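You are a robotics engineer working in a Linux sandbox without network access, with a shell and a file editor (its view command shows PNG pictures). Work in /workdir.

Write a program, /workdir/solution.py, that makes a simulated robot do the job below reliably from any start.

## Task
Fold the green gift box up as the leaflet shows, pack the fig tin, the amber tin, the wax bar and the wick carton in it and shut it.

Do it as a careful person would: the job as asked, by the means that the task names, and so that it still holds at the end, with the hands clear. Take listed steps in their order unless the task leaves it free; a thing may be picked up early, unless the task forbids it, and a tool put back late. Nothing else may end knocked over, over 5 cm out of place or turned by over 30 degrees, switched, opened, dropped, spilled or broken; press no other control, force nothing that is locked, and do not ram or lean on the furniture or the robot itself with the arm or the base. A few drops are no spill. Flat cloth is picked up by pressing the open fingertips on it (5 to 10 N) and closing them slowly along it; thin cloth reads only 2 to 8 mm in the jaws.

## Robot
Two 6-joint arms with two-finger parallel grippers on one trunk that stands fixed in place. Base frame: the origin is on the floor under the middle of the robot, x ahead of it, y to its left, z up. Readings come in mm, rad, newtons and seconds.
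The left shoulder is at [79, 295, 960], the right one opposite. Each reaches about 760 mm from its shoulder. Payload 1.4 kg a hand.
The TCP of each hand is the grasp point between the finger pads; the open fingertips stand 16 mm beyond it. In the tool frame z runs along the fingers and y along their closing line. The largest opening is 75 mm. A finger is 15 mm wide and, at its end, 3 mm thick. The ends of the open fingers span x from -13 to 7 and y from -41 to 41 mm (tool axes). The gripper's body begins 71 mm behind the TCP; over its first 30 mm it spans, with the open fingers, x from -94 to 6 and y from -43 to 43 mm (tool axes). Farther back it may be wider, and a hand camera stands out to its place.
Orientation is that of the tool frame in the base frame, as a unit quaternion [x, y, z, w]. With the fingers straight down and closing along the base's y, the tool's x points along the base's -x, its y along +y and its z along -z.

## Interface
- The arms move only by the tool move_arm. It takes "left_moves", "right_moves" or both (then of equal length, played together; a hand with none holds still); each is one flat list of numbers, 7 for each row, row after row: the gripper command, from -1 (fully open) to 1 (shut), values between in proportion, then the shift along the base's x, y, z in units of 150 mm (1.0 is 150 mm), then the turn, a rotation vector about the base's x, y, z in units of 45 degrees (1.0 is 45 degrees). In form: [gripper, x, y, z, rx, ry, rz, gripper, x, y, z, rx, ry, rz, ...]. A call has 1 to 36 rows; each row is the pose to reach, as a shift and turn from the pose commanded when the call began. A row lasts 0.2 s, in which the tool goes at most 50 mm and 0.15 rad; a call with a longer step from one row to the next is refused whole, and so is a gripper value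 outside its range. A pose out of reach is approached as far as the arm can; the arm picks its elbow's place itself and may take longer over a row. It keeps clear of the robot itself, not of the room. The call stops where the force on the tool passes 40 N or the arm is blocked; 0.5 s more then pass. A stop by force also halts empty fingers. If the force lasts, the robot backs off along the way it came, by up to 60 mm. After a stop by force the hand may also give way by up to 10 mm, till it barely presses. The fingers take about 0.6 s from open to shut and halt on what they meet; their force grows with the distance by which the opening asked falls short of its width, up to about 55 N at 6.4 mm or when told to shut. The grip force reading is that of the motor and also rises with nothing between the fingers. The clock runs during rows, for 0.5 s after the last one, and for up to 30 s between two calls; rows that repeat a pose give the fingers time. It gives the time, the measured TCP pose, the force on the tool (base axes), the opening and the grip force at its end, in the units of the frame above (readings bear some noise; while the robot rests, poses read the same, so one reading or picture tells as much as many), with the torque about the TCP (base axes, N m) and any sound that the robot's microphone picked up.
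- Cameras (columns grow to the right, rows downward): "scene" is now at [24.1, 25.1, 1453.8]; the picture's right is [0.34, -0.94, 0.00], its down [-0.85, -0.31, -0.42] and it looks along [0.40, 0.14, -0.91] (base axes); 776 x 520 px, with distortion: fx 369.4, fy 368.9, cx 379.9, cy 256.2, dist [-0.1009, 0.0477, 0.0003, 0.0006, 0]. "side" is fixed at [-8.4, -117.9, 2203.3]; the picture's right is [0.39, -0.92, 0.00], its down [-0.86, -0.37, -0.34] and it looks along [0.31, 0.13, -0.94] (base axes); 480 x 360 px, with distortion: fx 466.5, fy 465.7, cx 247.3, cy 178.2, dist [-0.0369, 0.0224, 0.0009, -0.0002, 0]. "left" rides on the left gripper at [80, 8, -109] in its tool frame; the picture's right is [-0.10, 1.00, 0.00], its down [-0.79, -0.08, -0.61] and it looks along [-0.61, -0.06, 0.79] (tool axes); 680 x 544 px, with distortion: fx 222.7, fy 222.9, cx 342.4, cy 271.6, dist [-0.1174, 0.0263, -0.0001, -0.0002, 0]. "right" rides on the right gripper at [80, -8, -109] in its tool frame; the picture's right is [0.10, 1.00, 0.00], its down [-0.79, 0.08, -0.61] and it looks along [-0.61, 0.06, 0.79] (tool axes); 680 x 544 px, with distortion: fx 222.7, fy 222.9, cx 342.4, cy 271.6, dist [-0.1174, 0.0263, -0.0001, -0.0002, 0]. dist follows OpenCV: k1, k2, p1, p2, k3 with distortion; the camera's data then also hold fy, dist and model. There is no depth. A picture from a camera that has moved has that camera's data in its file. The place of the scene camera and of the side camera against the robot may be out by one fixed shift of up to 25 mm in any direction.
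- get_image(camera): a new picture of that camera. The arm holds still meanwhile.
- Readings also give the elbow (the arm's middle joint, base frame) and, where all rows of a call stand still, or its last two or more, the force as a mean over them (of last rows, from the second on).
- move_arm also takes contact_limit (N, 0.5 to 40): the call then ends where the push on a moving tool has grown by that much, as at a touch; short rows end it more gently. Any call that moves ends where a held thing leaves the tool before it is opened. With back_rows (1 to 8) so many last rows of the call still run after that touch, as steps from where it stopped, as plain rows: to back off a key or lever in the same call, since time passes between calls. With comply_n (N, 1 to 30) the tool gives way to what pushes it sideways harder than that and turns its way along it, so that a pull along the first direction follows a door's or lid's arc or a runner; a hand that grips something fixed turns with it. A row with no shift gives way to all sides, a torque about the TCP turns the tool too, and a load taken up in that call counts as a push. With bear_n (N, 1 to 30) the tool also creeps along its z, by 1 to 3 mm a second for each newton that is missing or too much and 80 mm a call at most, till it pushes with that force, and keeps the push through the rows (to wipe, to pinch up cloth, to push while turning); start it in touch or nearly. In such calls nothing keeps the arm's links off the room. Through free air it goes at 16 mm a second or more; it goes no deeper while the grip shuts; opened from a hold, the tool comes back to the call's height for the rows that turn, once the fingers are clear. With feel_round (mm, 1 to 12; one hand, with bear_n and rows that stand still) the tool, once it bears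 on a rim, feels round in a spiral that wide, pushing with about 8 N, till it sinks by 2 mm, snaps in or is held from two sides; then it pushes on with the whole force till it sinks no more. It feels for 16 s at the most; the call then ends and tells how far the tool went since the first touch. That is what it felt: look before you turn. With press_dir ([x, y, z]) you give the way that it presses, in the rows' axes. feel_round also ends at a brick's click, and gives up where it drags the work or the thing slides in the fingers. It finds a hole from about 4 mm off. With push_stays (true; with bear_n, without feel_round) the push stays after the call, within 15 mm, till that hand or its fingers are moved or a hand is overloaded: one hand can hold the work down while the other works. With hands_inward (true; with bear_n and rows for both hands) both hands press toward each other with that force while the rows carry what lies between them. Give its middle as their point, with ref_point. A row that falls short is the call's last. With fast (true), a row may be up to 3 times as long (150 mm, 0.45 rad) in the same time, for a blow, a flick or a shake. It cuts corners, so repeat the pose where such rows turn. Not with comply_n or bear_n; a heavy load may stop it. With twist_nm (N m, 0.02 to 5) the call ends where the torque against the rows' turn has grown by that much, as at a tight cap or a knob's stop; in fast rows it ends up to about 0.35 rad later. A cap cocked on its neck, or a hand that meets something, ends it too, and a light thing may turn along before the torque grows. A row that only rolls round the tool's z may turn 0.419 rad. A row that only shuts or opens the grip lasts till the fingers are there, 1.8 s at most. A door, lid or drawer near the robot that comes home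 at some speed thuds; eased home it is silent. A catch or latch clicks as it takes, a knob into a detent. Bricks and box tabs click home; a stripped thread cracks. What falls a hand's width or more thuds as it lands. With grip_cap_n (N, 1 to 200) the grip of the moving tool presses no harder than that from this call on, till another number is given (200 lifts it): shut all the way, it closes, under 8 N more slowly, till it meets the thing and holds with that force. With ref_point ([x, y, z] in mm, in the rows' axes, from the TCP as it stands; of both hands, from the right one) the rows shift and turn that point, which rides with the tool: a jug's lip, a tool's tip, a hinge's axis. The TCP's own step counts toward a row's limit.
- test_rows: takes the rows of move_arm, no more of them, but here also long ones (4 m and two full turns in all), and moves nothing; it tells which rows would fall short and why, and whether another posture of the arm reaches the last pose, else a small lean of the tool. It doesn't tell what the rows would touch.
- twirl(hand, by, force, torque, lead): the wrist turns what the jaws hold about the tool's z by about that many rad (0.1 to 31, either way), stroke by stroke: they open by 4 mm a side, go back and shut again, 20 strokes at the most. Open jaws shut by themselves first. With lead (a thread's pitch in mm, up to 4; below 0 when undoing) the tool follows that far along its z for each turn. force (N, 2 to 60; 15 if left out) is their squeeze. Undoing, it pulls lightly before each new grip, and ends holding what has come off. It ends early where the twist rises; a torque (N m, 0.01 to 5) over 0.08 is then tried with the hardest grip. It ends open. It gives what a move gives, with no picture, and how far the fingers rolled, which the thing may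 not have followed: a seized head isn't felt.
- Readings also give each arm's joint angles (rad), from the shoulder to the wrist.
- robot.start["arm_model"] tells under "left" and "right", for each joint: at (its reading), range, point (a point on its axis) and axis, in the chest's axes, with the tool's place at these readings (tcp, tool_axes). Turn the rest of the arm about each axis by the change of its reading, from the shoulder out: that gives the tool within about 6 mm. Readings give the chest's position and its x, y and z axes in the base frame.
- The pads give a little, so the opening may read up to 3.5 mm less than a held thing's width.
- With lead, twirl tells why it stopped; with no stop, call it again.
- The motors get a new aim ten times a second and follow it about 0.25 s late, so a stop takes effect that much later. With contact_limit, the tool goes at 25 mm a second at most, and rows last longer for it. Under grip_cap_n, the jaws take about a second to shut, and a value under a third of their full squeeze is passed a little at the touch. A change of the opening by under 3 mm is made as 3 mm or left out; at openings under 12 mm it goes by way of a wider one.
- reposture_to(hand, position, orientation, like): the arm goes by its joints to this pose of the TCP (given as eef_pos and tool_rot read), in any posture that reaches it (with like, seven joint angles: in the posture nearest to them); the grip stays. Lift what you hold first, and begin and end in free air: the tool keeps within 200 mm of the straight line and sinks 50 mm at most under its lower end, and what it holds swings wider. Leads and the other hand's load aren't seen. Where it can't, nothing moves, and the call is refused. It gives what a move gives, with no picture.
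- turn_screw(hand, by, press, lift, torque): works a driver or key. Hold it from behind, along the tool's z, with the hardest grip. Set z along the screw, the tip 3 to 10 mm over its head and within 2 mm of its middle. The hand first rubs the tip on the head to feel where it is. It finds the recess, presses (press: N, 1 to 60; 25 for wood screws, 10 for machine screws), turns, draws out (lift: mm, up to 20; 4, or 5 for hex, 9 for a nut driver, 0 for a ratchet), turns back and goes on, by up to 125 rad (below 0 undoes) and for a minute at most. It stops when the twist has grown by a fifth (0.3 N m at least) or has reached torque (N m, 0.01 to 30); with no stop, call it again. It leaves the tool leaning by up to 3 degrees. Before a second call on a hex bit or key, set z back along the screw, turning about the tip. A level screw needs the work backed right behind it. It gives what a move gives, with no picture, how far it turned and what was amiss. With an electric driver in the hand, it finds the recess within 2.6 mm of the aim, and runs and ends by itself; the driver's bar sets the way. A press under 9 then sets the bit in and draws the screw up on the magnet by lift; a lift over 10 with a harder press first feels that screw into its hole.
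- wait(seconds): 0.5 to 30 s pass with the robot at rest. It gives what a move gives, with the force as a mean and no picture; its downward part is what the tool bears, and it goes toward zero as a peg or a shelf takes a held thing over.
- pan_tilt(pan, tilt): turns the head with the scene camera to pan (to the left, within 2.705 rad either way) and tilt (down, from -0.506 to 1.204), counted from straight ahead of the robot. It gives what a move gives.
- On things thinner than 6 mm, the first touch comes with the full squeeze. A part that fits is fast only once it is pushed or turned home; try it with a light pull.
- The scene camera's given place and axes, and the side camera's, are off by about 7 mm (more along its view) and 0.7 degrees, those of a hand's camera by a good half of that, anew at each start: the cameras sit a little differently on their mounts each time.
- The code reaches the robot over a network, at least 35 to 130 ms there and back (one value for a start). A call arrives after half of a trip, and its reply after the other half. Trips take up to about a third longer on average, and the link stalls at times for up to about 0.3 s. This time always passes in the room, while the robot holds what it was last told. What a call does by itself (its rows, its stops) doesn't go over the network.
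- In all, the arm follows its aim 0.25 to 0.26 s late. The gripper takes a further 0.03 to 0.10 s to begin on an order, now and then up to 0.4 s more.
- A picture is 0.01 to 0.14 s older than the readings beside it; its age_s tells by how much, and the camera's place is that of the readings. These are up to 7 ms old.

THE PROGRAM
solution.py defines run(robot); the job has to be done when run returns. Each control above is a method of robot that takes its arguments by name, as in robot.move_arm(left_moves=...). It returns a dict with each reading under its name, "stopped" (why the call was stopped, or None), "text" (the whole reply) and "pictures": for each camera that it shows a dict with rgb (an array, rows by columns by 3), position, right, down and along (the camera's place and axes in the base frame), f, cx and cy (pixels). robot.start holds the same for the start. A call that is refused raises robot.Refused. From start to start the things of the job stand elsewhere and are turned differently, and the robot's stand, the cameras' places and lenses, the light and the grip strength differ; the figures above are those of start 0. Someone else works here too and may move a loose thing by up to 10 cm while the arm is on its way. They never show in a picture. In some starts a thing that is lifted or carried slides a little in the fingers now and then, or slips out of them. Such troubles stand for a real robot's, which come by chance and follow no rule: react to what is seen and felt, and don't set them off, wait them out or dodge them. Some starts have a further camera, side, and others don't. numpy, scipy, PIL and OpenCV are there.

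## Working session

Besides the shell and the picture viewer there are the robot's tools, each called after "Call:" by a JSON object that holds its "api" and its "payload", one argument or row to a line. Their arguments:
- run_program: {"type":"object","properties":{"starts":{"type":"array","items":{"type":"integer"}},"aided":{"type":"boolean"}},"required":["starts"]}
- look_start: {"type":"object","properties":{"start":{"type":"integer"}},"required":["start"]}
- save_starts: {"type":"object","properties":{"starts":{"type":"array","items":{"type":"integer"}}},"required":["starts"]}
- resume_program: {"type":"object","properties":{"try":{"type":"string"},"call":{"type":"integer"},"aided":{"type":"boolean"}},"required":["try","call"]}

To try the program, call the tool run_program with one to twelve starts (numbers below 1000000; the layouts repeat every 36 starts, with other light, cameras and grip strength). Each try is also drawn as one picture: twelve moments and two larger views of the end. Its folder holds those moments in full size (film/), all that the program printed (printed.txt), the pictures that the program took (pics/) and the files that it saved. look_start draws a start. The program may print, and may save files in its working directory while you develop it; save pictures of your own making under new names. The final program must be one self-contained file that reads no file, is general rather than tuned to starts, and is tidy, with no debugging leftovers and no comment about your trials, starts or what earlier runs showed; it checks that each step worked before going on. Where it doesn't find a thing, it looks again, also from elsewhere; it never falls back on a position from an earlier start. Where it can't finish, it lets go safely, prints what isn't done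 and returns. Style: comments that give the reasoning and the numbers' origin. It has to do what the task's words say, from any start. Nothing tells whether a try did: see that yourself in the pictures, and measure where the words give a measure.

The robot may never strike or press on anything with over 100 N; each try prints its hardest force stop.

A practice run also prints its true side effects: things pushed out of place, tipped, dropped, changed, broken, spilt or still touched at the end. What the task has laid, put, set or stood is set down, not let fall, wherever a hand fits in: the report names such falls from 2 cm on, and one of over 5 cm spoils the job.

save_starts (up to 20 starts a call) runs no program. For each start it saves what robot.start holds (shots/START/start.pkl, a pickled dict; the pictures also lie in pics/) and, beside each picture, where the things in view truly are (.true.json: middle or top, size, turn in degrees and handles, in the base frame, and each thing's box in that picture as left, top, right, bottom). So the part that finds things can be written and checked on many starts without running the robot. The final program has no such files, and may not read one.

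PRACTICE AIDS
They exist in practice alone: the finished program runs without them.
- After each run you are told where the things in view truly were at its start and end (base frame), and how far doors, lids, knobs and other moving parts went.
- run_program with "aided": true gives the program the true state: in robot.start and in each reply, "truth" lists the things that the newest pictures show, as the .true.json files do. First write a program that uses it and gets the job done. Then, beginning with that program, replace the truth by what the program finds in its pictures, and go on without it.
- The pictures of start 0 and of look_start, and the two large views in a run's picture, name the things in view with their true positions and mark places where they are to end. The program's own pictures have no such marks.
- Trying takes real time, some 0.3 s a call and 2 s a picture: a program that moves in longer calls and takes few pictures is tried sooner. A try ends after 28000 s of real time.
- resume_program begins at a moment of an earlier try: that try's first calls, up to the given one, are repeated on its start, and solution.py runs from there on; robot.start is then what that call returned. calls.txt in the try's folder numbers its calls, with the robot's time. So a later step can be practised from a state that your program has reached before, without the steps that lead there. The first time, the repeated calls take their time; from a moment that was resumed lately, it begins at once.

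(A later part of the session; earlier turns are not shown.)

```bash
cd /workdir; cat new/f_steps.py
```

```text
def haul(rig):
    """Slides the box to its stand, held by a standing side; a wide turn takes several holds."""
    for _ in range(7):
        if rig.at_stand(12, 4):
            return

        def grasp(side, roll, nod, f, depth, angle=90, width=None, lift=0):
            x, y, yaw = rig.placed() + f * (rig.stand - rig.placed())
            tip, M = (WALL - depth) * ray(angle) + (0, HALF_V, lift), np.diag([1, SIDE[side], 1])
            R = rz(yaw) @ M @ rx(angle - 90) @ M @ rz(roll) @ ry(-nod) @ DOWN
            return (x, y, rig.box()[1][2]) + rz(yaw) @ M @ tip - R @ TIP, R, width, np.zeros(6)

        steps, options = np.linspace(0, 1, 13), []
        for name, side, roll, nod in product(HANDS, HANDS, (0, 180), (0, 15, 30)):
            angle = rig.folds[side + " side"]
            if angle > 60:
                margins = np.minimum.accumulate([min(margin(rig, name, *grasp(side, roll, nod, f, depth, a)[:2])
                                                     for depth in (28, -30) for a in {90, 90 if f else angle}) for f in steps])
                n = (margins > 0.7).sum()
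                options.append((n, min(margins[n - 1], 1.5) - nod / 30 + (side == "left"), name, (side, roll, nod), angle))
        n, _, name, how, angle = max(options)
        if n < 2:
            break
        hand, steps = Hand(rig, name), steps[:n]
        rig.park(OTHER[name])
        hand.go(*hand.rise(), grasp(*how, 0, -30, angle, 40))
        hand.look()
        hand.go(grasp(*how, 0, 28, angle), step=15)
        hand.grip(0)
        hand.go(grasp(*how, 0, 28, angle), rest=3)
        hand.go(*(grasp(*how, f, 28, lift=3) for f in steps), grasp(*how, steps[-1], 28), step=20, turn=0.08)
        rig.place(rig.placed() + steps[-1] * (rig.stand - rig.placed()))
        rig.unsure(5, 3)
        hand.grip(40)
        hand.go(grasp(*how, 0, 28), grasp(*how, 0, 28), grasp(*how, 0, -30), step=15)
        hand.look()
        hand.park()
    raise Unfinished("the box could not be moved to where the hands can work on it")


# ---------------------------------------------------------------- the goods

# Places in the box (u, v), in the order of packing, and the hand that packs each. They leave 18 mm to
# the sides for the fingers and the wings, and 11 mm to the front wall for the flap.
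SEATS = {"fig tin": (-23, -42, "right"), "amber tin": (30, -42, "right"), "wax bar": (3, 49, "left"), "wick carton": (3, 6.5, "left")}
GRIP_HEIGHT, PACK_NOD = 7, 20


def across(name):
    return np.ptp(GOODS[name][0][:, 1])


def top_rim(name, pose):
    """Points round the top of a thing that lies at a pose."""
    top = GOODS[name][0][GOODS[name][0][:, 2] > 0]
    if len(top) == 4:
        top = np.vstack([np.linspace(top[i], top[j], 8) for i, j in ((0, 1), (1, 3), (3, 2), (2, 0))])
    return top * (1, 1, 2) @ rz(pose[2]).T + (*pose[:2], TABLE)


def over(rig, place, z, yaw, nod, width=None):
    """A waypoint with the fingertips z over a place of the table; the hand faces and leans toward yaw."""
    R = rz(yaw) @ ry(-nod) @ DOWN
    return np.array([*place[:2], rig.box()[1][2] + z]) - R @ TIP, R, width, np.zeros(6)


def seat(rig, name):
    """The pose of a thing in the box; its yaw is also the way that the hand faces as it puts it there."""
    (u, v, hand), (B, origin) = SEATS[name], rig.box()
    return np.array([*(origin + B @ (u, v, 0))[:2], rig.placed()[2] + 180 * (hand == "right")])


def seat_moves(rig):
    for name, (*_, hand) in SEATS.items():
        pose = seat(rig, name)
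        rig.move({hand: [over(rig, pose, z, pose[2], PACK_NOD) for z in (75, GRIP_HEIGHT)]})
        rig.park(hand)


def obstacles(rig, name):
    """Points on the standing card and on the other goods."""
    rims = rig.rims()
    return np.vstack([rims[rims[:, 2] > TABLE + 6], *(top_rim(other, pose) for other, pose in rig.goods.items() if other != name),
                      (0, 0, 0)])


def shortfall(points, others, gap):
    """How much higher points would have to be to clear all others that lie within a gap of them in plan."""
    return ((others[:, 2] + 6 - points[:, 2:]) * (cdist(points[:, :2], others[:, :2]) < gap)).max()


def grip_margin(rig, name, hand, place, yaw, nod, others):
    """How safely a hand can come down round a thing at a place."""
    p, R = over(rig, place, GRIP_HEIGHT, yaw, nod)[:2]
    fingers = np.array([(x, side * (across(name) / 2 + 13), z) for side in (-1, 1) for x, z in ((2, 16), (-8, 6), (-25, -15), (2, -15))])
    if shortfall(p + HULL @ R.T, others, 28) > 0 or shortfall(p + fingers @ R.T, others, 10) > 0:
        return -1
    return min(1.5, margin(rig, hand, p, R), margin(rig, hand, p + 60 * Z, R))


def grips(rig, name, hand, pose, nods):
    """The ways (margin, yaw, nod) to take a thing that lies at a pose, best first."""
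    others = obstacles(rig, name)
    yaws = range(-180, 180, 20) if "tin" in name else (pose[2], pose[2] + 180)
    return sorted(((grip_margin(rig, name, hand, pose, yaw, nod, others) - abs(nod - PACK_NOD) / 100 - abs(wrap(yaw)) / 2000, yaw, nod)
                   for yaw in yaws for nod in nods), reverse=True)


def sight(rig, name, view, least=0.8):
    pose, goodness = locate_good(view, name, lambda place: inside_table(rig, place) > 0)
    if goodness > least:
        rig.goods[name] = pose
    return goodness > least


def find_goods(rig, names):
    """Looks for things from ever more places, till each has been seen in full."""
    missing, views = set(names), []

    def search(camera):
        if missing:
            views.append(rig.over_table(camera))
            missing.difference_update([name for name in missing if sight(rig, name, views[-1])])

    for camera in ("scene", *HANDS):
        search(camera)
    if missing:
        unclamp(rig)
        rig.stand_back()
        for camera in ("scene", *HANDS):
            search(camera)
    for hand, (x, y, yaw) in product(HANDS, ((300, 260, -60), (300, 100, 0), (400, 260, -30), (330, 100, 70))):
        waypoint = over(rig, (x, SIDE[hand] * y), 190, SIDE[hand] * yaw, 0, 75)
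        if missing and margin(rig, hand, *waypoint[:2]) > 0.5:
            rig.park(OTHER[hand])
            rig.move({hand: [waypoint]})
            search(hand)
    for name in missing:
        if not any(sight(rig, name, view, least) for least in (0.72, 0.6) for view in views):
            raise Unfinished(f"the {name} is not to be seen")


def holds(rig, name, hand):
    return abs(rig.opening(hand) - across(name) + 1) < 4


def fetch(rig, name, hand, yaw, nod):
    """Takes hold of a thing after a last look from close by. Returns its yaw against the hand's."""
    before, arm = rig.goods[name], Hand(rig, hand)
    rig.park(OTHER[hand])
    arm.go(*arm.rise(), over(rig, before, rig.ceiling(), yaw, nod, across(name) + 22), over(rig, before, 55, yaw, nod), grip_cap_n=200)
    if not sight(rig, name, rig.over_table(hand), 0.72) or np.linalg.norm((rig.goods[name] - before)[:2]) > 25:
        raise Blocked(f"the {name} is not where it was")
    pose = rig.goods[name]
    yaw += 0 if "tin" in name else wrap(pose[2] - yaw, 180)
    arm.go(over(rig, pose, 32, yaw, nod), over(rig, pose, GRIP_HEIGHT, yaw, nod), step=12)
    arm.grip(0)
    # 12 N hold all four things and leave no dent in the wax or the carton.
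    arm.go(over(rig, pose, GRIP_HEIGHT, yaw, nod), rest=5, grip_cap_n=12)
    if not holds(rig, name, hand):
        raise Blocked(f"the {name} is not between the fingers")
    rig.load = name, hand, np.array([*pose[:2], yaw]), nod
    return yaw


def carry(rig, name, hand, start, end, nod, lowest, detours=()):
    """Carries a held thing from one pose to over another, on the way that is the lowest."""
    others, options = obstacles(rig, name), []
    for detour in ([], *([d] for d in detours)):
        corners = [start, *([*d[:2], end[2]] for d in detour), end]
        way = [over(rig, pose, 0, pose[2], nod) for pose in corners]
        poses = [between(a[:2], b[:2], f) for a, b in zip(way, way[1:]) for f in np.linspace(0, 1, 15)]
        load = (GOODS[name][0] + (0, 0, 9 - GRIP_HEIGHT)) @ ry(-nod) @ DOWN + TIP
        z = max(lowest, *(shortfall(p + np.vstack([HULL, load]) @ R.T, others, 28) + 8 for p, R in poses))
        options.append((z + 5 * len(detour) + 200 * (min(margin(rig, hand, p + z * Z, R) for p, R, *_ in way) < 0.2), z, corners))
    _, z, corners = min(options, key=lambda option: option[0])
    rig.move({hand: [over(rig, pose, z, pose[2], nod) for pose in corners]}, step=25, carrying=True)


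def set_down(rig, name, hand, pose, nod, opening):
    arm = Hand(rig, hand)
    arm.go(over(rig, pose, 30, pose[2], nod), step=15, rest=0, carrying=True)
    arm.go(over(rig, pose, GRIP_HEIGHT - 1, pose[2], nod), step=8, carrying=True)
    arm.grip(rig.opening(hand) + opening)
    rig.load = None
    arm.go(over(rig, pose, GRIP_HEIGHT, pose[2], nod), rest=3, grip_cap_n=200)
    arm.go(over(rig, pose, 70, pose[2], nod), step=15)
    rig.goods[name] = pose


def clearance(name, pose, zone):
    return cdist(np.vstack([top_rim(name, pose)[:, :2], pose[:2]]), zone).min()


def plan_aside(rig, name, now, later):
    """The hand, its grip and the pose for a thing that has to leave a zone, and if it can also a later one."""
    hand, start, others = SEATS[name][2], rig.goods[name], obstacles(rig, name)
    ways = grips(rig, name, hand, start, (-30, -15, 0, 10, 20, 30, 40))
    spots = PLAN[::5, ::5, :2].reshape(-1, 2)
    spots = spots[inside_table(rig, spots) > 38]
    gaps = [cKDTree(zone).query(spots)[0] - across(name) / 2 for zone in (now, later, others[:, :2])]
    worth = np.minimum(gaps[0], 30) / 15 + np.minimum(gaps[1], 30) / 20 - np.linalg.norm(spots - start[:2], axis=1) / 1000
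    best = -np.inf, None
    for k in np.argsort(-worth):
        if worth[k] + 1.5 < best[0]:
            break
        if gaps[0][k] > 5 and gaps[2][k] > 28 and np.linalg.norm(spots[k] - SHOULDER[:2] * (1, -SIDE[hand])) < 650:
            for yaw in range(-135, 136, 30):
                pose = np.array([*spots[k], yaw])
                if grip_margin(rig, name, hand, pose, yaw, PACK_NOD, others) > 0.3:
                    spare = min(clearance(name, pose, now), 30) / 15 + min(clearance(name, pose, later), 30) / 20 \
                        - np.linalg.norm(pose[:2] - start[:2]) / 1000
                    for value, *grip in {way[2]: way for way in ways[::-1] if way[0] > 0}.values():
                        value = spare + 1.5 * min(1, value, *(grip_margin(rig, name, hand, pose, yaw, nod, others) for nod in {grip[1], PACK_NOD}))
                        best = max(best, (value, (hand, *grip, pose)), key=lambda option: option[0])
    if best[1] is None:
        raise Unfinished(f"there is no place to put the {name} out of the way")
    return best[1]


def put_aside(rig, name, now, later):
    hand, yaw, nod, pose = plan_aside(rig, name, now, later)
    yaw = fetch(rig, name, hand, yaw, nod)
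    carry(rig, name, hand, [*rig.goods[name][:2], yaw], pose, nod, 25)
    set_down(rig, name, hand, pose, nod, 16)


def in_box(rig, name):
    B, origin = rig.box()
    return (np.abs((top_rim(name, rig.goods[name]) - origin) @ B)[:, :2] < (HALF_U + 4, HALF_V + 4)).all()


def pack_one(rig, name):
    hand, (B, origin) = SEATS[name][2], rig.box()
    value, yaw, nod = grips(rig, name, hand, rig.goods[name], [PACK_NOD])[0]
    if value < 0.1:
        return put_aside(rig, name, rig.rims()[:, :2], rig.rims()[:, :2])
    yaw = fetch(rig, name, hand, yaw, nod)
    carry(rig, name, hand, [*rig.goods[name][:2], yaw], seat(rig, name), nod, 70, [origin + B @ (u, v, 0) for u in (0, 60) for v in (-150, 150)])
    rig.look(hand)
    set_down(rig, name, hand, seat(rig, name), nod, 6)
    sight(rig, name, rig.over_table(hand))


# ---------------------------------------------------------------- the job

def let_go(rig):
    """Puts back what is carried, opens the fingers and takes both hands away."""
    if rig.load:
        (name, hand, pose, nod), rig.load = rig.load, None
        if holds(rig, name, hand):
            with suppress(Blocked):
                rig.move({hand: [*Hand(rig, hand).rise(), over(rig, pose, rig.ceiling(), pose[2], nod)]}, step=25, carrying=True)
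                set_down(rig, name, hand, pose, nod, 16)
    for hand in HANDS:
        if hand not in rig.parked:
            arm = Hand(rig, hand)
            arm.grip(75 if rig.opening(hand) > 4 else 30 * (rig.opening(hand) > 0.7))
            with suppress(Blocked):
                arm.go(arm.rise()[0], rest=3, grip_cap_n=200)
    for hand in HANDS:
        try:
            rig.park(hand)
        except Blocked:
            rig.jump(hand, (np.array([260, SIDE[hand] * 370, 1000]), DOWN))
            rig.parked.add(hand)
    rig.clamped = False


def inspect(rig, guesses=({},)):
    """Measures the box with the hands away; if it is not where it was, it is searched on the whole table."""
    rig.park("right")
    if not rig.clamped:
        rig.park("left")
    rig.unsure(3, 2)
    loose = {fold: 6 for guess in guesses for fold in guess}
    try:
        if rig.look("scene", loose, guesses):
            return
    except Blocked:
        pass
    unclamp(rig)
    rig.stand_back()
    view = rig.over_table("scene")
    pose = locate_box(view, rig.folds, rig.placed())[0]
    rig.place((*pose[:2], wrap(pose[2] + 90) - 90))
    rig.unsure(8, 2)
    try:
        rig.look("scene", loose, guesses, view)
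    except Blocked:
        raise Unfinished("the box is not in any state that is known")


def attempt(rig, what, step, check, tries=4):
    """Does a step till its check, which looks for itself, is content."""
    for count in range(tries):
        try:
            step(count)
        except Blocked as why:
            print(f"{what}: {why}")
            let_go(rig)
        if check():
            return
    raise Unfinished(f"could not {what}")


def fold_step(rig, fold, step, least):
    """A step that leaves a fold at an angle of at least so many degrees. It may also move the one that this hangs on."""
    def check():
        rig.play[fold], parent = 2, PANELS[fold][0]
        inspect(rig, [{**guess, **({parent: rig.folds[parent]} if parent in rig.play else {})} for guess in near(fold, 60, 60)])
        return rig.folds[fold] > least

    attempt(rig, f"fold the {fold}", step, check)


def make_room(rig, now, later):
    """Puts aside the goods that lie in a zone of the table."""
    def away(name):
        return clearance(name, rig.goods[name], now) > 4

    def check(name):
        if not sight(rig, name, rig.over_table(SEATS[name][2])):
            find_goods(rig, [name])
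        return away(name)

    for _ in GOODS:
        names = [name for name in GOODS if not away(name)]
        if names:
            name = max(names, key=lambda name: grips(rig, name, SEATS[name][2], rig.goods[name], (0, 20))[0][0])
            attempt(rig, f"put the {name} aside", lambda _: put_aside(rig, name, now, later), lambda: check(name))


def survey(rig):
    """Finds the blank, the table and the leaflet, and calibrates both arms on the blank."""
    for hand in HANDS:
        view, (p, R) = View(rig.robot.start["pictures"][hand]), rig.reading(hand)
        rig.mount[hand] = fit_mount(view, R.T @ view.R, (view.t - p) @ R)[:2]
    rig.stand_back()
    rig.read(rig.robot.pan_tilt(pan=0.0, tilt=1.05))
    view = rig.over_table("scene")
    pose = locate_box(view, {}, (400, 0))[0]
    rig.place((*pose[:2], wrap(pose[2] + 90) - 90))
    rig.unsure(20, 2)
    rig.P[BOX, BOX][2, 2] = 9
    rig.look("scene", view=view)

    def find_site():
        rig.leaflet = locate_leaflet(rig.over_table("scene", view), rig.placed())[0]
        rig.table = locate_table(view, [rig.placed()[:2], rig.leaflet[:2]])

    find_site()
    for name in HANDS:
        hand = Hand(rig, name, -rig.placed()[2])
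        for place, R in (((0, 100, 130), lean(0, 0)), ((-100, 80, 60), lean(-70, 25, -100)),
                         ((60, 100, 70), lean(-90, 30, 30)), ((-20, 40, 50), lean(90, 15))):
            options = (hand.at(np.add(place, (dx, dy, 0)), R) for dx, dy in sorted(product(range(-160, 121, 40), (-80, -40, 0, 40, 80)), key=np.linalg.norm))
            waypoint = next((option for option in options if margin(rig, name, *option[:2]) > 1), None)
            if waypoint:
                hand.go(waypoint)
                hand.look()
        hand.park()
    find_site()
    find_goods(rig, [name for name in GOODS if not sight(rig, name, view)])


def plan(rig):
    """Chooses who stands the first side up where the blank lies, and a stand for the box in each later
    stage. Returns that choice, the stands, and the zone of the table that each stage needs."""
    pose = rig.placed()

    def best(move, side, folds, *more):
        ways = sorted(product(HANDS, (0, 180), (0, 15, 30), *more), key=lambda how: (how[0] != side) + np.abs(how[2:]) @ (0.07, 0.01)[:len(how) - 2])
        found = -np.inf, None
        for rank, how in enumerate(ways):
            price = 0.4 * rank / len(ways)
            if 1 - price > found[0]:
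                value = Rehearsal(pose, folds, lambda r: move(r, side, *how)).margin(rig, pose, found[0] + price) - price
                found = max(found, (value, how), key=lambda option: option[0])
        return found

    options = [(side, best(pry, side, {}), best(sweep, side, {side + " side": 10}, (0, -70, 70, -130, 160))) for side in HANDS]
    side, (_, prying), (_, sweeping) = max(options, key=lambda option: min(option[1][0], option[2][0]))
    first = side, prying, sweeping
    rehearsal = Rehearsal(pose, {}, lambda r: side_moves(r, *first))
    stands, zones = {"first side": pose}, {"first side": rehearsal.footprint(pose)}
    rig.margins["first side"] = rehearsal.margin(rig, pose)

    def each(*moves):
        def do(r):
            for move, *how in moves:
                move(r, *how)
                r.parked = set(HANDS) - ({"left"} if r.clamped else set())
        return do

    # The lid needs 285 mm to swing round to the right, and the tins a strip beyond that.
    y = max(20, rig.table[1] + 365)
    second = OTHER[first[0]]
    sides = {side + " side": 90 for side in HANDS}
    ears = {fold: 90 for fold in FOLDS if "side" in fold or "ear" in fold}
    tray = {**ears, **dict.fromkeys(LOCKED, 90), "back wall": 32}
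    stages = [("ears", {first[0] + " side": 90, first[0] + " front ear": -33, first[0] + " back ear": -33}, (385, y - 20, 0), each((side_moves, second), *((ear_moves, *how) for how in product(HANDS, (-1, 1))))),
              ("walls", ears, (380, y, -88), each((front_moves,), (back_moves,))),
              *((name, tray, (370, 0, yaw), each((bend_moves, name))) for name, (_, _, yaw, _) in LID_FOLDS.items()),
              ("lid", {**tray, **dict.fromkeys(LID_FOLDS, 60)}, (370, 20, -88),
               each((flatten_moves, "left wing"), (flatten_moves, "right wing"), (seat_moves,), (shut_moves,)))]
    for name, folds, wish, moves in stages:
        rehearsal = Rehearsal((0, 0, wish[2]), folds, moves)
        before, pose = pose, choose_stand(rig, rehearsal, np.array(wish))
        flat = swept({**folds, "back wall": 0}, pose, pose) if name == "lid" else np.zeros((0, 2))
        stands[name], zones[name] = pose, np.vstack([rehearsal.footprint(pose), swept(folds, before, pose), flat])
        rig.margins[name] = rehearsal.margin(rig, pose)
    return first, stands, zones


def begin(rig, stage):
    """Clears the table for a stage."""
    rig.stand, now = rig.stands[stage], rig.zones.pop(stage)
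    make_room(rig, now, np.vstack([now, *rig.zones.values()]))


def stage_survey(rig):
    survey(rig)
    rig.margins = {}
    rig.first, rig.stands, rig.zones = plan(rig)


def stage_sides(rig):
    begin(rig, "first side")
    first, second = rig.first[0], OTHER[rig.first[0]]
    fold_step(rig, first + " side", lambda count: side_moves(rig, *rig.first), 78)
    begin(rig, "ears")
    fold_step(rig, second + " side", lambda count: (haul(rig), side_moves(rig, second)), 78)


def stage_ears(rig):
    for side, (end, ear) in product(HANDS, ((-1, " front ear"), (1, " back ear"))):
        fold_step(rig, side + ear, lambda count: (haul(rig), ear_moves(rig, side, end)), 65)


def stage_turn(rig):
    begin(rig, "walls")
    attempt(rig, "turn the box", lambda count: haul(rig), lambda: rig.at_stand(12, 4))


def stage_front(rig):
    def check():
        inspect(rig, [dict(zip(LOCKED, angles)) for angles in ((90, 90, 90), *product((3, 25, 50), (3, 30, 55), (3, 30, 60)))])
        return rig.folds["front wall"] > 82 and "click" in rig.heard

    attempt(rig, "fold and lock the front wall", lambda count: (haul(rig), front_moves(rig)), check, 6)
    rig.folds.update(dict.fromkeys(LOCKED, 90))
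    rig.play = {fold: sd for fold, sd in rig.play.items() if fold not in LOCKED}


def stage_back(rig):
    rig.play["lid"] = 2
    fold_step(rig, "back wall", lambda count: back_moves(rig), 15)
    rig.play["back wall"] = 4


def stage_bend(rig):
    for name in LID_FOLDS:
        begin(rig, name)
        fold_step(rig, name, lambda count: bend_moves(rig, name), 42)


def settle_box(rig):
    if not rig.at_stand(20, 5):
        clamp(rig)
    unclamp(rig)


def stage_wings(rig):
    begin(rig, "lid")
    for name in ("left wing", "right wing"):
        attempt(rig, f"crease the {name}", lambda count: (settle_box(rig), flatten_moves(rig, name)), lambda: rig.folds[name] > 90)


def stage_pack(rig):
    def check(name):
        if not in_box(rig, name):
            find_goods(rig, [name])
        return in_box(rig, name)

    for name in SEATS:
        attempt(rig, f"pack the {name}", lambda count: pack_one(rig, name), lambda: check(name))


def stage_shut(rig):
    open_ = {fold: rig.folds[fold] for fold in ("back wall", "lid", *LID_FOLDS)}

    def check():
        inspect(rig, [{fold: 90 for fold in open_}, *({**open_, "back wall": wall, "lid": lid} for wall in (30, 50, 70) for lid in (0, 20, 40, 60))])
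        return rig.folds["back wall"] + rig.folds["lid"] > 174

    inspect(rig)
    attempt(rig, "shut the lid", lambda count: (settle_box(rig), shut_moves(rig)), check, 2)


STAGES = [stage_survey, stage_sides, stage_ears, stage_turn, stage_front, stage_back, stage_bend, stage_wings, stage_pack, stage_shut]
```

```bash
cd /workdir; cat new/d_moves.py
```

```text
class Hand:
    """One hand of the rig, with a frame of its own on the box: x ahead of the robot, y outward to the
    hand's side, z up. So one description of a way serves both hands and all flaps."""

    def __init__(self, rig, name, turn=0, origin=(0, 0), outward=0):
        self.rig, self.name, self.flip = rig, name, np.diag([1.0, outward or SIDE[name], 1])
        self.M = rz(turn) @ self.flip
        self.origin = self.M @ (*origin, 0)

    def at(self, place, attitude, width=None, point=TIP, push=(0, 0, 0)):
        M = self.M
        return self.rig.at(self.origin + M @ place, M @ attitude @ self.flip, width, self.flip @ point, M @ push)

    def go(self, *way, **options):
        self.rig.move({self.name: way}, **options)

    def drive(self, most, *way, **options):
        return self.rig.drive(self.name, way, most, **options)

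    def where(self, point=TIP):
        return (self.rig.where(self.name, self.flip @ point) - self.origin) @ self.M

    def attitude(self):
        return self.M.T @ self.rig.attitude(self.name) @ self.flip

    def look(self, *how):
        return self.rig.look(self.name, *how)

    def grip(self, width):
        """The next move starts with this order to the fingers."""
        p, R, _, wrench = self.rig.aim[self.name]
        self.rig.aim[self.name] = p, R, width, wrench

    def rise(self):
        """Waypoints that take the push off and lead straight up, clear of the card."""
        if self.name in self.rig.parked:
            return []
        (x, y, z), R = self.where(), self.attitude()
        return [self.at((x, y, z), R), self.at((x, y, max(z, self.rig.ceiling())), R)]

    def park(self):
        self.rig.park(self.name)


def down(force):
    return 0, 0, -force


def ray(degrees):
    """In a crease's frame: the direction of its flap when that is folded by an angle."""
    return rx(degrees) @ Y


def corner(nod, y=0):
    """The part of a fingertip that meets the table when the hand leans forward by nod."""
    return 1.5 + 4.5 * np.clip(nod / 10, -1, 1), y, 16


def near(name, angle, span):
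    """Guesses for a look: a fold at angles 10 degrees apart."""
    return [{name: a} for a in np.arange(max(0, angle - span), angle + span + 1, 10)]


# ---------------------------------------------------------------- sides and ears

def hold(hand, x, y, tilt=20, nod=0, force=14):
    """Pins the card to the table with the shut fingers."""
    R, tip = rx(-tilt) @ ry(-nod), corner(nod)
    hand.go(*hand.rise(), hand.at((x, y, 75), R, 0, tip), hand.at((x, y, 14), R, 0, tip))
    hand.go(hand.at((x, y, 0), R, 0, tip), hand.at((x, y, 0), R, 0, tip, down(force)), step=8)


def at_side(rig, side, name, turn):
    """A hand in the frame of a side's crease; it faces the lid, or with a turn of 180 the front."""
    return Hand(rig, name, turn, (0, HALF_V), -SIDE[side] if turn else SIDE[side])


def pry(rig, side, name, turn=0, nod=0, force=24, cap=12, tilt=26):
    hand = at_side(rig, side, name, turn)

    def at(y, z, roll, width, finger, push=0):
        return hand.at((0, y, z), rx(roll) @ ry(-nod), width, corner(nod, finger), down(push))

    rig.park(OTHER[name])
    hand.go(*hand.rise(), at(WALL + 6, 75, -2, 75, 37.5))
    hand.go(at(WALL + 6, 10, -2, 75, 37.5), step=15)
    hand.look()
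    y = WALL - 34.3
    hand.go(at(y + 1, 0, -2, 75, 0), at(y + 1, 0, -2, 75, 0, 7),
            *(at(y, 0, -2, w, 0, f) for w, f in ((70, 7), (65, 7), (65, 7), (65, force))), step=8, rest=0)
    hand.grip(0)
    y -= 32.5
    hand.go(*(at(y, 0, roll, 0, -31.5, force) for roll in (3, tilt)), rest=3, grip_cap_n=cap)
    hand.grip(75)
    hand.go(at(y, 0, tilt, 75, -31.5), at(y, 50, 10, 75, -31.5), grip_cap_n=200)
    rig.unsure(2, 1)
    rig.folds[side + " side"] = 10
    hand.park()


def sweep(rig, side, name, turn=0, nod=0, pin=0):
    """The hand of that name stands a side up, while the other pins the card at u = pin."""
    hand, holder, fold = at_side(rig, side, name, turn), Hand(rig, OTHER[name], -rig.placed()[2]), side + " side"
    R, tip = rx(-38) @ ry(-nod), corner(nod)

    def arc(angle, radius, point, normal=0, radial=0):
        return hand.at(radius * ray(angle), R, 0, point, rx(angle) @ (0, -radial, normal))

    hold(holder, *((pin, -15 * SIDE[side], 0) @ holder.M)[:2], nod=nod)
    hand.go(*hand.rise(), hand.at((0, WALL + 15, 75), R, 0, tip), hand.at((0, WALL + 15, 25), R, 0, tip))
    hand.go(hand.at((0, WALL + 11, 7), R, 0, tip), step=15)
    hand.look({fold: 6})
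    start = rig.folds[fold]
    if start < 5:
        raise Blocked(f"the {fold} lies too flat for a finger to get under it")
    if start < 45:
        y = WALL - 2 - 24 * ruler(start)[1]
        hand.go(hand.at((0, WALL + 7, 1), R, 0, tip), hand.at((0, y, 1), R, 0, tip), hand.at((0, y, 1), R, 0, tip, (0, -3, 0)), step=5)
        hand.go(*(arc(a, WALL, (tip[0], -4.5, 6), 4, 2.5) for a in np.arange(start + 3, 56, 8)), step=8)
    else:
        hand.go(arc(25, WALL - 10, (tip[0], -3, 16)), arc(45, WALL - 10, (tip[0], -3, 16)), step=10)
    hand.go(*(arc(a, WALL - 10, (tip[0], -3, 16), 4) for a in (65, 80, 95, 110)), step=10)
    hand.drive(12, *(arc(a, WALL - 10, (tip[0], -3, 16), 4) for a in (125, 140, 152, 160, 160, 160)), step=10, rest=2)
    hand.go(*(arc(a, WALL - 10, tip) for a in np.linspace(150, 45, 6)), step=15)
    rig.folds.update({fold: 88, side + " front ear": -33, side + " back ear": -33})
    rig.play.update({side + " front ear": 4, side + " back ear": 4})


def side_moves(rig, side, prying=None, sweeping=None):
    if rig.folds[side + " side"] < 6:
        pry(rig, side, *prying or [side])
    sweep(rig, side, *sweeping or [side])


def ear_moves(rig, side, end, peak=165):
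    """end is -1 for the front ear and 1 for the back ear."""
    hand, holder = Hand(rig, side), Hand(rig, OTHER[side])
    start = min(rig.folds[side + (" front ear" if end < 0 else " back ear")], 40)

    def arc(angle, off=4, force=0):
        tilt = np.interp(angle, (0, 90, 150), (25, 15, 5))
        R = lean(-70, tilt, -120) if end < 0 else lean(-90, tilt)
        c, s = ruler(angle)
        normal = np.array([end * s, c, 0])
        return np.array([end * (62.7 + 42 * c), 87 - 42 * s, 22]) + off * normal, R, 0, TIP, -force * normal

    hold(holder, *((92, 10, 15, 10) if end < 0 else (-62, 10, 15)))
    (u, v, z), R = arc(start, 20)[:2]
    hand.go(*hand.rise(), hand.at((u, v, 80), R, 0), hand.at((u, v, z), R), step=20)
    hand.go(*(hand.at(*arc(a, 4, 2.5)) for a in np.linspace(start + 10, peak, 16)), step=10, rest=5)
    hand.go(*(hand.at(*arc(a, 8)) for a in range(peak, 49, -20)), step=15)


# ---------------------------------------------------------------- front and back wall

FACE, END = (1.5, -4.5, 6), (1.5, -3, 16)   # where the inner side of a shut fingertip meets a flap


def front_moves(rig):
    hand, holder = Hand(rig, "left", 90, (-60, HALF_U)), Hand(rig, "right")
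    R, length, wall = rx(-38), 100.3, dict.fromkeys(LOCKED[:3], 6)

    def arc(angle, radius, point, normal=0, radial=0, width=0):
        return hand.at(radius * ray(angle), R, width, np.add(point, (0, width / 2, 0)), rx(angle) @ (0, -radial, normal))

    def grasp(depth, angle, width=None, pitch=0, push=0):
        p = (WALL - depth) * ray(angle) + (25 - 240, HALF_V, 0)
        return holder.at(ry(pitch) @ p + (240, 0, 0), ry(pitch) @ rx(angle - 90) @ rz(180) @ ry(-35), width, push=down(push))

    def over(phi, d, tilt, force=0, width=None):
        p = CARD / 2 * Z + WALL * ray(91) + 5.9 * ray(90 + min(0.8 * phi, 110)) + d * ray(90 + phi) + 2 * ray(phi)
        span = (np.interp(phi, (0, 60, 100, 125), (25, 14, 6, 1)) - p[1]) / ruler(tilt)[0]
        return hand.at(p, rx(-tilt), width or span, (1.5, -span / 2, 16), -force * ray(min(phi, 90)))

    def astride(tilt, depth, width, push=3):
        return hand.at((0, CARD / 2, WALL + 1), rx(tilt), width, (1.5, width / 2, 16 - depth), down(push))

    holder.go(*holder.rise(), grasp(-35, rig.folds["right side"], 40))
    holder.look()
    holder.go(grasp(28, rig.folds["right side"]), step=15)
    holder.grip(0)
    holder.go(grasp(28, rig.folds["right side"]), rest=3)
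    holder.go(grasp(28, 94))
    rig.folds["right side"] = 92
    rig.unsure(3, 1)
    hand.go(*hand.rise(), hand.at((0, length + 15, 75), R, 0), hand.at((0, length + 15, 25), R))
    hand.go(hand.at((0, length + 11, 7), R), step=15)
    hand.look()
    if rig.folds["front wall"] < 15:
        holder.go(grasp(28, 94, pitch=6), step=10)
        hand.go(hand.at((0, length - 20, 4), R), step=8)
        rig.folds.update({"front wall": 12, "wall top": 5, "inner wall": 5})
    rig.move({"right": [grasp(28, 94), grasp(28, 94, push=12)], "left": [hand.at((0, length - 26, 5), R, push=(0, -1, -1))]}, step=8)
    rig.unsure(3, 1)
    hand.look(wall)
    if rig.folds["wall top"] + rig.folds["inner wall"] < 50 or rig.folds["front wall"] < 30:
        hand.drive(8, *(hand.at((0, y, 3), R, push=(0, -3, 0)) for y in (62, 52, 42)), step=6)
        hand.go(*(arc(a, 46, FACE, 4, 2) for a in (28, 38, 48, 56)), step=8)
        hand.drive(8, *(arc(a, 38, END, 4) for a in (65, 75, 85, 91, 91)), step=8, rest=2)
        hand.go(hand.at((0, 4, 60), rx(-45), 0, push=(0, -3, 0)), step=10)
        hand.drive(14, *(over(phi, max(10, 22 - phi / 5), 45, 5 + phi / 25) for phi in (0, 15, 30, 45, 60, 75, 90)), step=10, rest=2)
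    else:
        hand.go(arc(20, 60, END, width=65), arc(25, 32, END, width=65), step=10)
        hand.go(*(arc(a, 32, END, 3, width=65) for a in (45, 60, 75, 88)), step=8, rest=2)
    hand.drive(14, *(over(phi, 10, 40, 8) for phi in (100, 110, 120)), step=10, rest=2)
    for phi, tilt, force, width in ((130, 40, 11, 20), (140, 35, 9, 17), (148, 30, 7, 13)):
        hand.go(over(phi, 10, tilt, force, width), rest=3)
    hand.go(over(135, 16, 30, 2), over(135, 28, 24, 2), over(142, 38, 16, 2), over(150, 40, 6, 2), step=10, rest=2)
    for tilt, depth, width in ((4, 38, 28), (4, 38, 19), (2, 36, 12.5)):
        hand.go(astride(tilt, depth, width), step=4, rest=3)
    if rig.opening("left") > 16 or hand.where()[2] > 20:
        raise Blocked("the inner wall does not come down")
    for tilt, depth in ((6, 38), (9, 40), (6, 43), (2, 46)):
        hand.go(astride(tilt, depth, 12.5, 5), turn=0.012, rest=2)
    hand.go(astride(2, 42, 20), rest=3)
    hand.go(hand.at((0, -3, 25), rx(0), 60), hand.at((0, -3, 70), rx(0), 75), hand.at((80, -3, 70), rz(20), 10), hand.at((115, -3, 70), rz(60), 0))
    rig.folds.update(dict.fromkeys(LOCKED[3:], 90))
    rig.unsure(2, 1)
    hand.look(dict.fromkeys(LOCKED[:3], 4), [dict(zip(LOCKED, angles)) for angles in ((90, 80, 99), (52, 50, 60))])
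    if rig.folds["front wall"] > 80:
        hand.go(hand.at((115, -4, 50), rz(60), 0), step=8, rest=3)
        for force in (8, 16, 24, 30):
            hand.go(hand.at((115, -4, 50), rz(60), 0, push=down(force)), rest=3)
        hand.go(hand.at((115, -4, 50), rz(60)), hand.at((115, -4, 90), rz(60)))
    hand.park()
    holder.go(grasp(28, 90))
    holder.grip(40)
    holder.go(grasp(28, 90), grasp(28, 90), grasp(-35, 90), step=15)


LOCKED = ["front wall", "wall top", "inner wall", "left side", "right side", "left front ear", "right front ear"]


def clamp(rig):
    """The left hand takes the finished front wall, which is stiff enough to hold the box by, and
    slides the box to its stand."""
    holder = Hand(rig, "left", 90, (0, HALF_U))
    if not rig.clamped:
        holder.go(*holder.rise(), holder.at((0, -3, 80), rx(0), 36))
        holder.look()
        holder.go(holder.at((0, -3, 22), rx(0)), step=15)
        holder.grip(0)
        holder.go(holder.at((0, -3, 22), rx(0)), rest=3)
        rig.clamped = True
    if not rig.at_stand(6, 2):
        way = []
        for pose in np.linspace(rig.placed(), rig.stand, 5)[1:]:
            rig.place(pose)
            way.append(holder.at((0, -3, 22), rx(0)))
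        holder.go(*way, step=15, turn=0.08, rest=3)
        rig.unsure(3, 2)
        rig.look("scene")
    return holder


def unclamp(rig):
    if rig.clamped:
        holder, rig.clamped = Hand(rig, "left", 90, (0, HALF_U)), False
        holder.grip(24)
        holder.go(holder.at((0, -3, 22), rx(0)), rest=3)
        holder.go(holder.at((0, -3, 58), rx(0)), holder.at((0, 40, 80), rx(-15)), step=20)
        holder.park()
        rig.unsure(2, 1)


def back_moves(rig):
    holder, hand = clamp(rig), Hand(rig, "right", 90, (0, HALF_U))
    R, length = rx(-42), 211.8

    def arc(angle, radius, point, normal=0):
        return hand.at(radius * ray(angle), R, 0, point, normal * ray(angle + 90))

    def pitch(angle, push=0):
        return holder.at(rx(-angle) @ (0, -3, 22), rx(-angle), push=down(push))

    hand.go(*hand.rise(), hand.at((0, length + 20, 75), R, 0), hand.at((0, length + 15, 12), R))
    hand.look()
    holder.go(pitch(8), rest=3)
    hand.go(hand.at((0, length - 14, 5), R), step=8)
    holder.go(pitch(0), pitch(0, 6))
    hand.go(*(arc(a, r, FACE) for a, r in ((8, 210), (16, 211), (24, 212), (32, 212), (40, 212), (48, 212))), step=15)
    hand.go(*(arc(a, 202, END, 1) for a in (56, 64, 72, 80, 88, 93)), step=15, rest=3)
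    hand.go(*(arc(a, r, TIP) for a, r in ((80, 202), (70, 202), (60, 202), (45, 205), (42, 245))), step=20)
    rig.folds["back wall"] = 32


# ---------------------------------------------------------------- wings, flap and lid

# For each flap of the lid: where its crease is taken and how that lies, in the frame of the lid's
# crease; the box's turn and the hand's nod at which the right arm reaches it.
LID_FOLDS = {"left wing": ((82.1, 78, 0), -90, -122, 44), "right wing": ((-82.1, 78, 0), 90, -48, -25), "flap": ((-10, 123.2, 0), 0, -88, 20)}


def on_lid(rig, name, up, place, attitude, width, point, push=(0, 0, 0)):
    """A waypoint in the frame of a crease on the lid; up is 1 with the lid as it rests, 0 with it pressed flat."""
    crease, turn = LID_FOLDS[name][:2]
    wall = up * rig.folds["back wall"]
    L = rx(wall + up * rig.folds["lid"])
    C = L @ rz(turn)
    return Hand(rig, "right", 90, (0, HALF_U)).at(CARD / 2 * Z + WALL * ray(wall) + L @ crease + C @ place, C @ attitude, width, point, C @ push)


def bend_moves(rig, name):
    hand, nod = Hand(rig, "right"), LID_FOLDS[name][3]
    peak, low = (108, 0.4) if name == "flap" else (115, 1)

    def at(place, roll, width, up=1.0):
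        return on_lid(rig, name, up, place, rx(roll - 90) @ ry(-nod), width, corner(nod))

    def pinch(angle):
        return at(17 * ray(angle), angle, 0, np.interp(angle, (40, peak), (1, low)))

    clamp(rig)
    hand.go(*hand.rise(), at((0, 58, 12), 40, 40))
    hand.look()
    hand.go(at((0, 17, 0), 40, 40), step=20)
    hand.grip(0)
    hand.go(pinch(40), rest=3)
    hand.go(*(pinch(angle) for angle in (65, 85, peak)), rest=3)
    hand.go(pinch(85), pinch(60))
    hand.grip(30)
    hand.go(pinch(60), pinch(60), at(65 * ray(60), 60, 30))
    hand.look({"back wall": 6, name: 6}, near(name, 40, 40))


def flatten_moves(rig, name):
    hand, (nod, flip) = Hand(rig, "right"), (0, 1) if name == "left wing" else (-20, -1)

    def squeeze(y, z, push=18, up=0.0, lift=0, inward=0):
        w = np.hypot(y + 47, z)
        R = rx(np.degrees(np.arctan2(z, y + 47))) @ ry(-nod) @ rz(90 - 90 * flip)
        return on_lid(rig, name, up, (0, -47, lift), R, w, corner(flip * nod, -flip * w / 2), (0, -inward, -push))

    hand.go(*hand.rise(), squeeze(28, 0, 0, 0.5, 90))
    hand.look({name: 5})
    hand.go(*(squeeze(28, 0, 0, up) for up in (1, 0.5, 0.1)), step=15)
    hand.go(squeeze(28, 2, 0), squeeze(28, 2), step=6)
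    for y, z, force in ((17, 10, 0), (8, 22, 2), (-4, 27, 4), (-17, 22, 5), (-23, 13, 5), (-23, 3, 3), (-23, -2, 2)):
        hand.go(squeeze(y, z, inward=force), step=5, turn=0.07)
    hand.go(squeeze(-22, 13), squeeze(-15, 22), squeeze(-2, 27), squeeze(10, 15), squeeze(10, 0, 0, 0.3, 10), squeeze(10, 0, 0, 0.5, 70), step=15)
    rig.unsure(3, 2)
    hand.look({"back wall": 10, name: 6}, near(name, 80, 30))


def shut_moves(rig):
    hand, holder = Hand(rig, "right", 90, (0, HALF_U)), Hand(rig, "left", 90, (0, HALF_U))

    def lift(angle, radius, depth, force=0.0):
        return hand.at(radius * ray(angle), rx(-42) @ ry(-10), 0, (1.5, 0, 16 - depth), force * ray(angle + 90))

    def press(phi, radius, tilt, width, force=0, radial=0.0):
        nod = np.interp(phi, (110, 150), (10, 20))
        place = (-35, 0, WALL + CARD / 2) + radius * ray(phi) + 0.8 * ray(phi - 90)
        return hand.at(place, rx(tilt) @ ry(-nod), width, corner(nod, width / 2), force * ray(phi + 90) - radial * ray(phi))

    def pinch(phi, flap, radial):
        x, y = (36, 0) + 23 * ruler(flap)
        return press(phi, 88, min(18, phi - 180 + np.degrees(np.arctan2(y, x))), np.hypot(x, y), 0, radial)

    def block(back, width, push=0):
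        return holder.at((75, -5, 44) + back * ray(42), rx(-48), width, push=down(push))

    hand.go(*hand.rise(), hand.at((0, 240, 130), rx(-42) @ ry(-10), 0))
    hand.look()
    rest = rig.folds["back wall"]
    holder.go(*holder.rise(), block(50, 26))
    holder.look()
    holder.go(block(0, 26), step=12)
    holder.go(block(0, 14), rest=3)
    holder.go(block(0, 14, 8))
    hand.go(lift(rest - 6, 200, 14), lift(rest - 6, 172, 14))
    hand.go(*(lift(a, 172, 14) for a in np.arange(min(rest, 49), 50, 8)), step=15)
    hand.go(*(lift(a, 150, 0, 0.5) for a in (58, 66, 74, 82, 90)), step=15, rest=2)
    hand.go(press(100, 88, -60, 0), press(100, 88, -60, 54), step=8, rest=2)
    for phi, flap, radial in ((100, 55, 2), (102, 75, 3), (108, 92, 4), (112, 105, 4)):
        hand.go(pinch(phi, flap, radial), step=8, rest=2)
    for phi in (125, 138, 148, 154, 159, 163, 168):
        hand.go(pinch(phi, 105, 4.5), step=8)
    holder.go(block(0, 14), block(0, 22), block(0, 22), block(60, 22), step=12)
    rig.folds.update(SHUT)
    holder.park()
    hand.go(press(169, 88, 10, 48), press(171, 88, 0, 48), press(174, 88, -20, 48), step=6, rest=2)
    for phi, force in ((178, 2), (182, 2), (182, 6)):
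        hand.go(press(phi, 90, -20, 48, force), rest=3)
    hand.go(press(178, 90, -20, 48), press(171, 90, -20, 48), rest=3)


SHUT = dict.fromkeys(FOLDS, 90)
```

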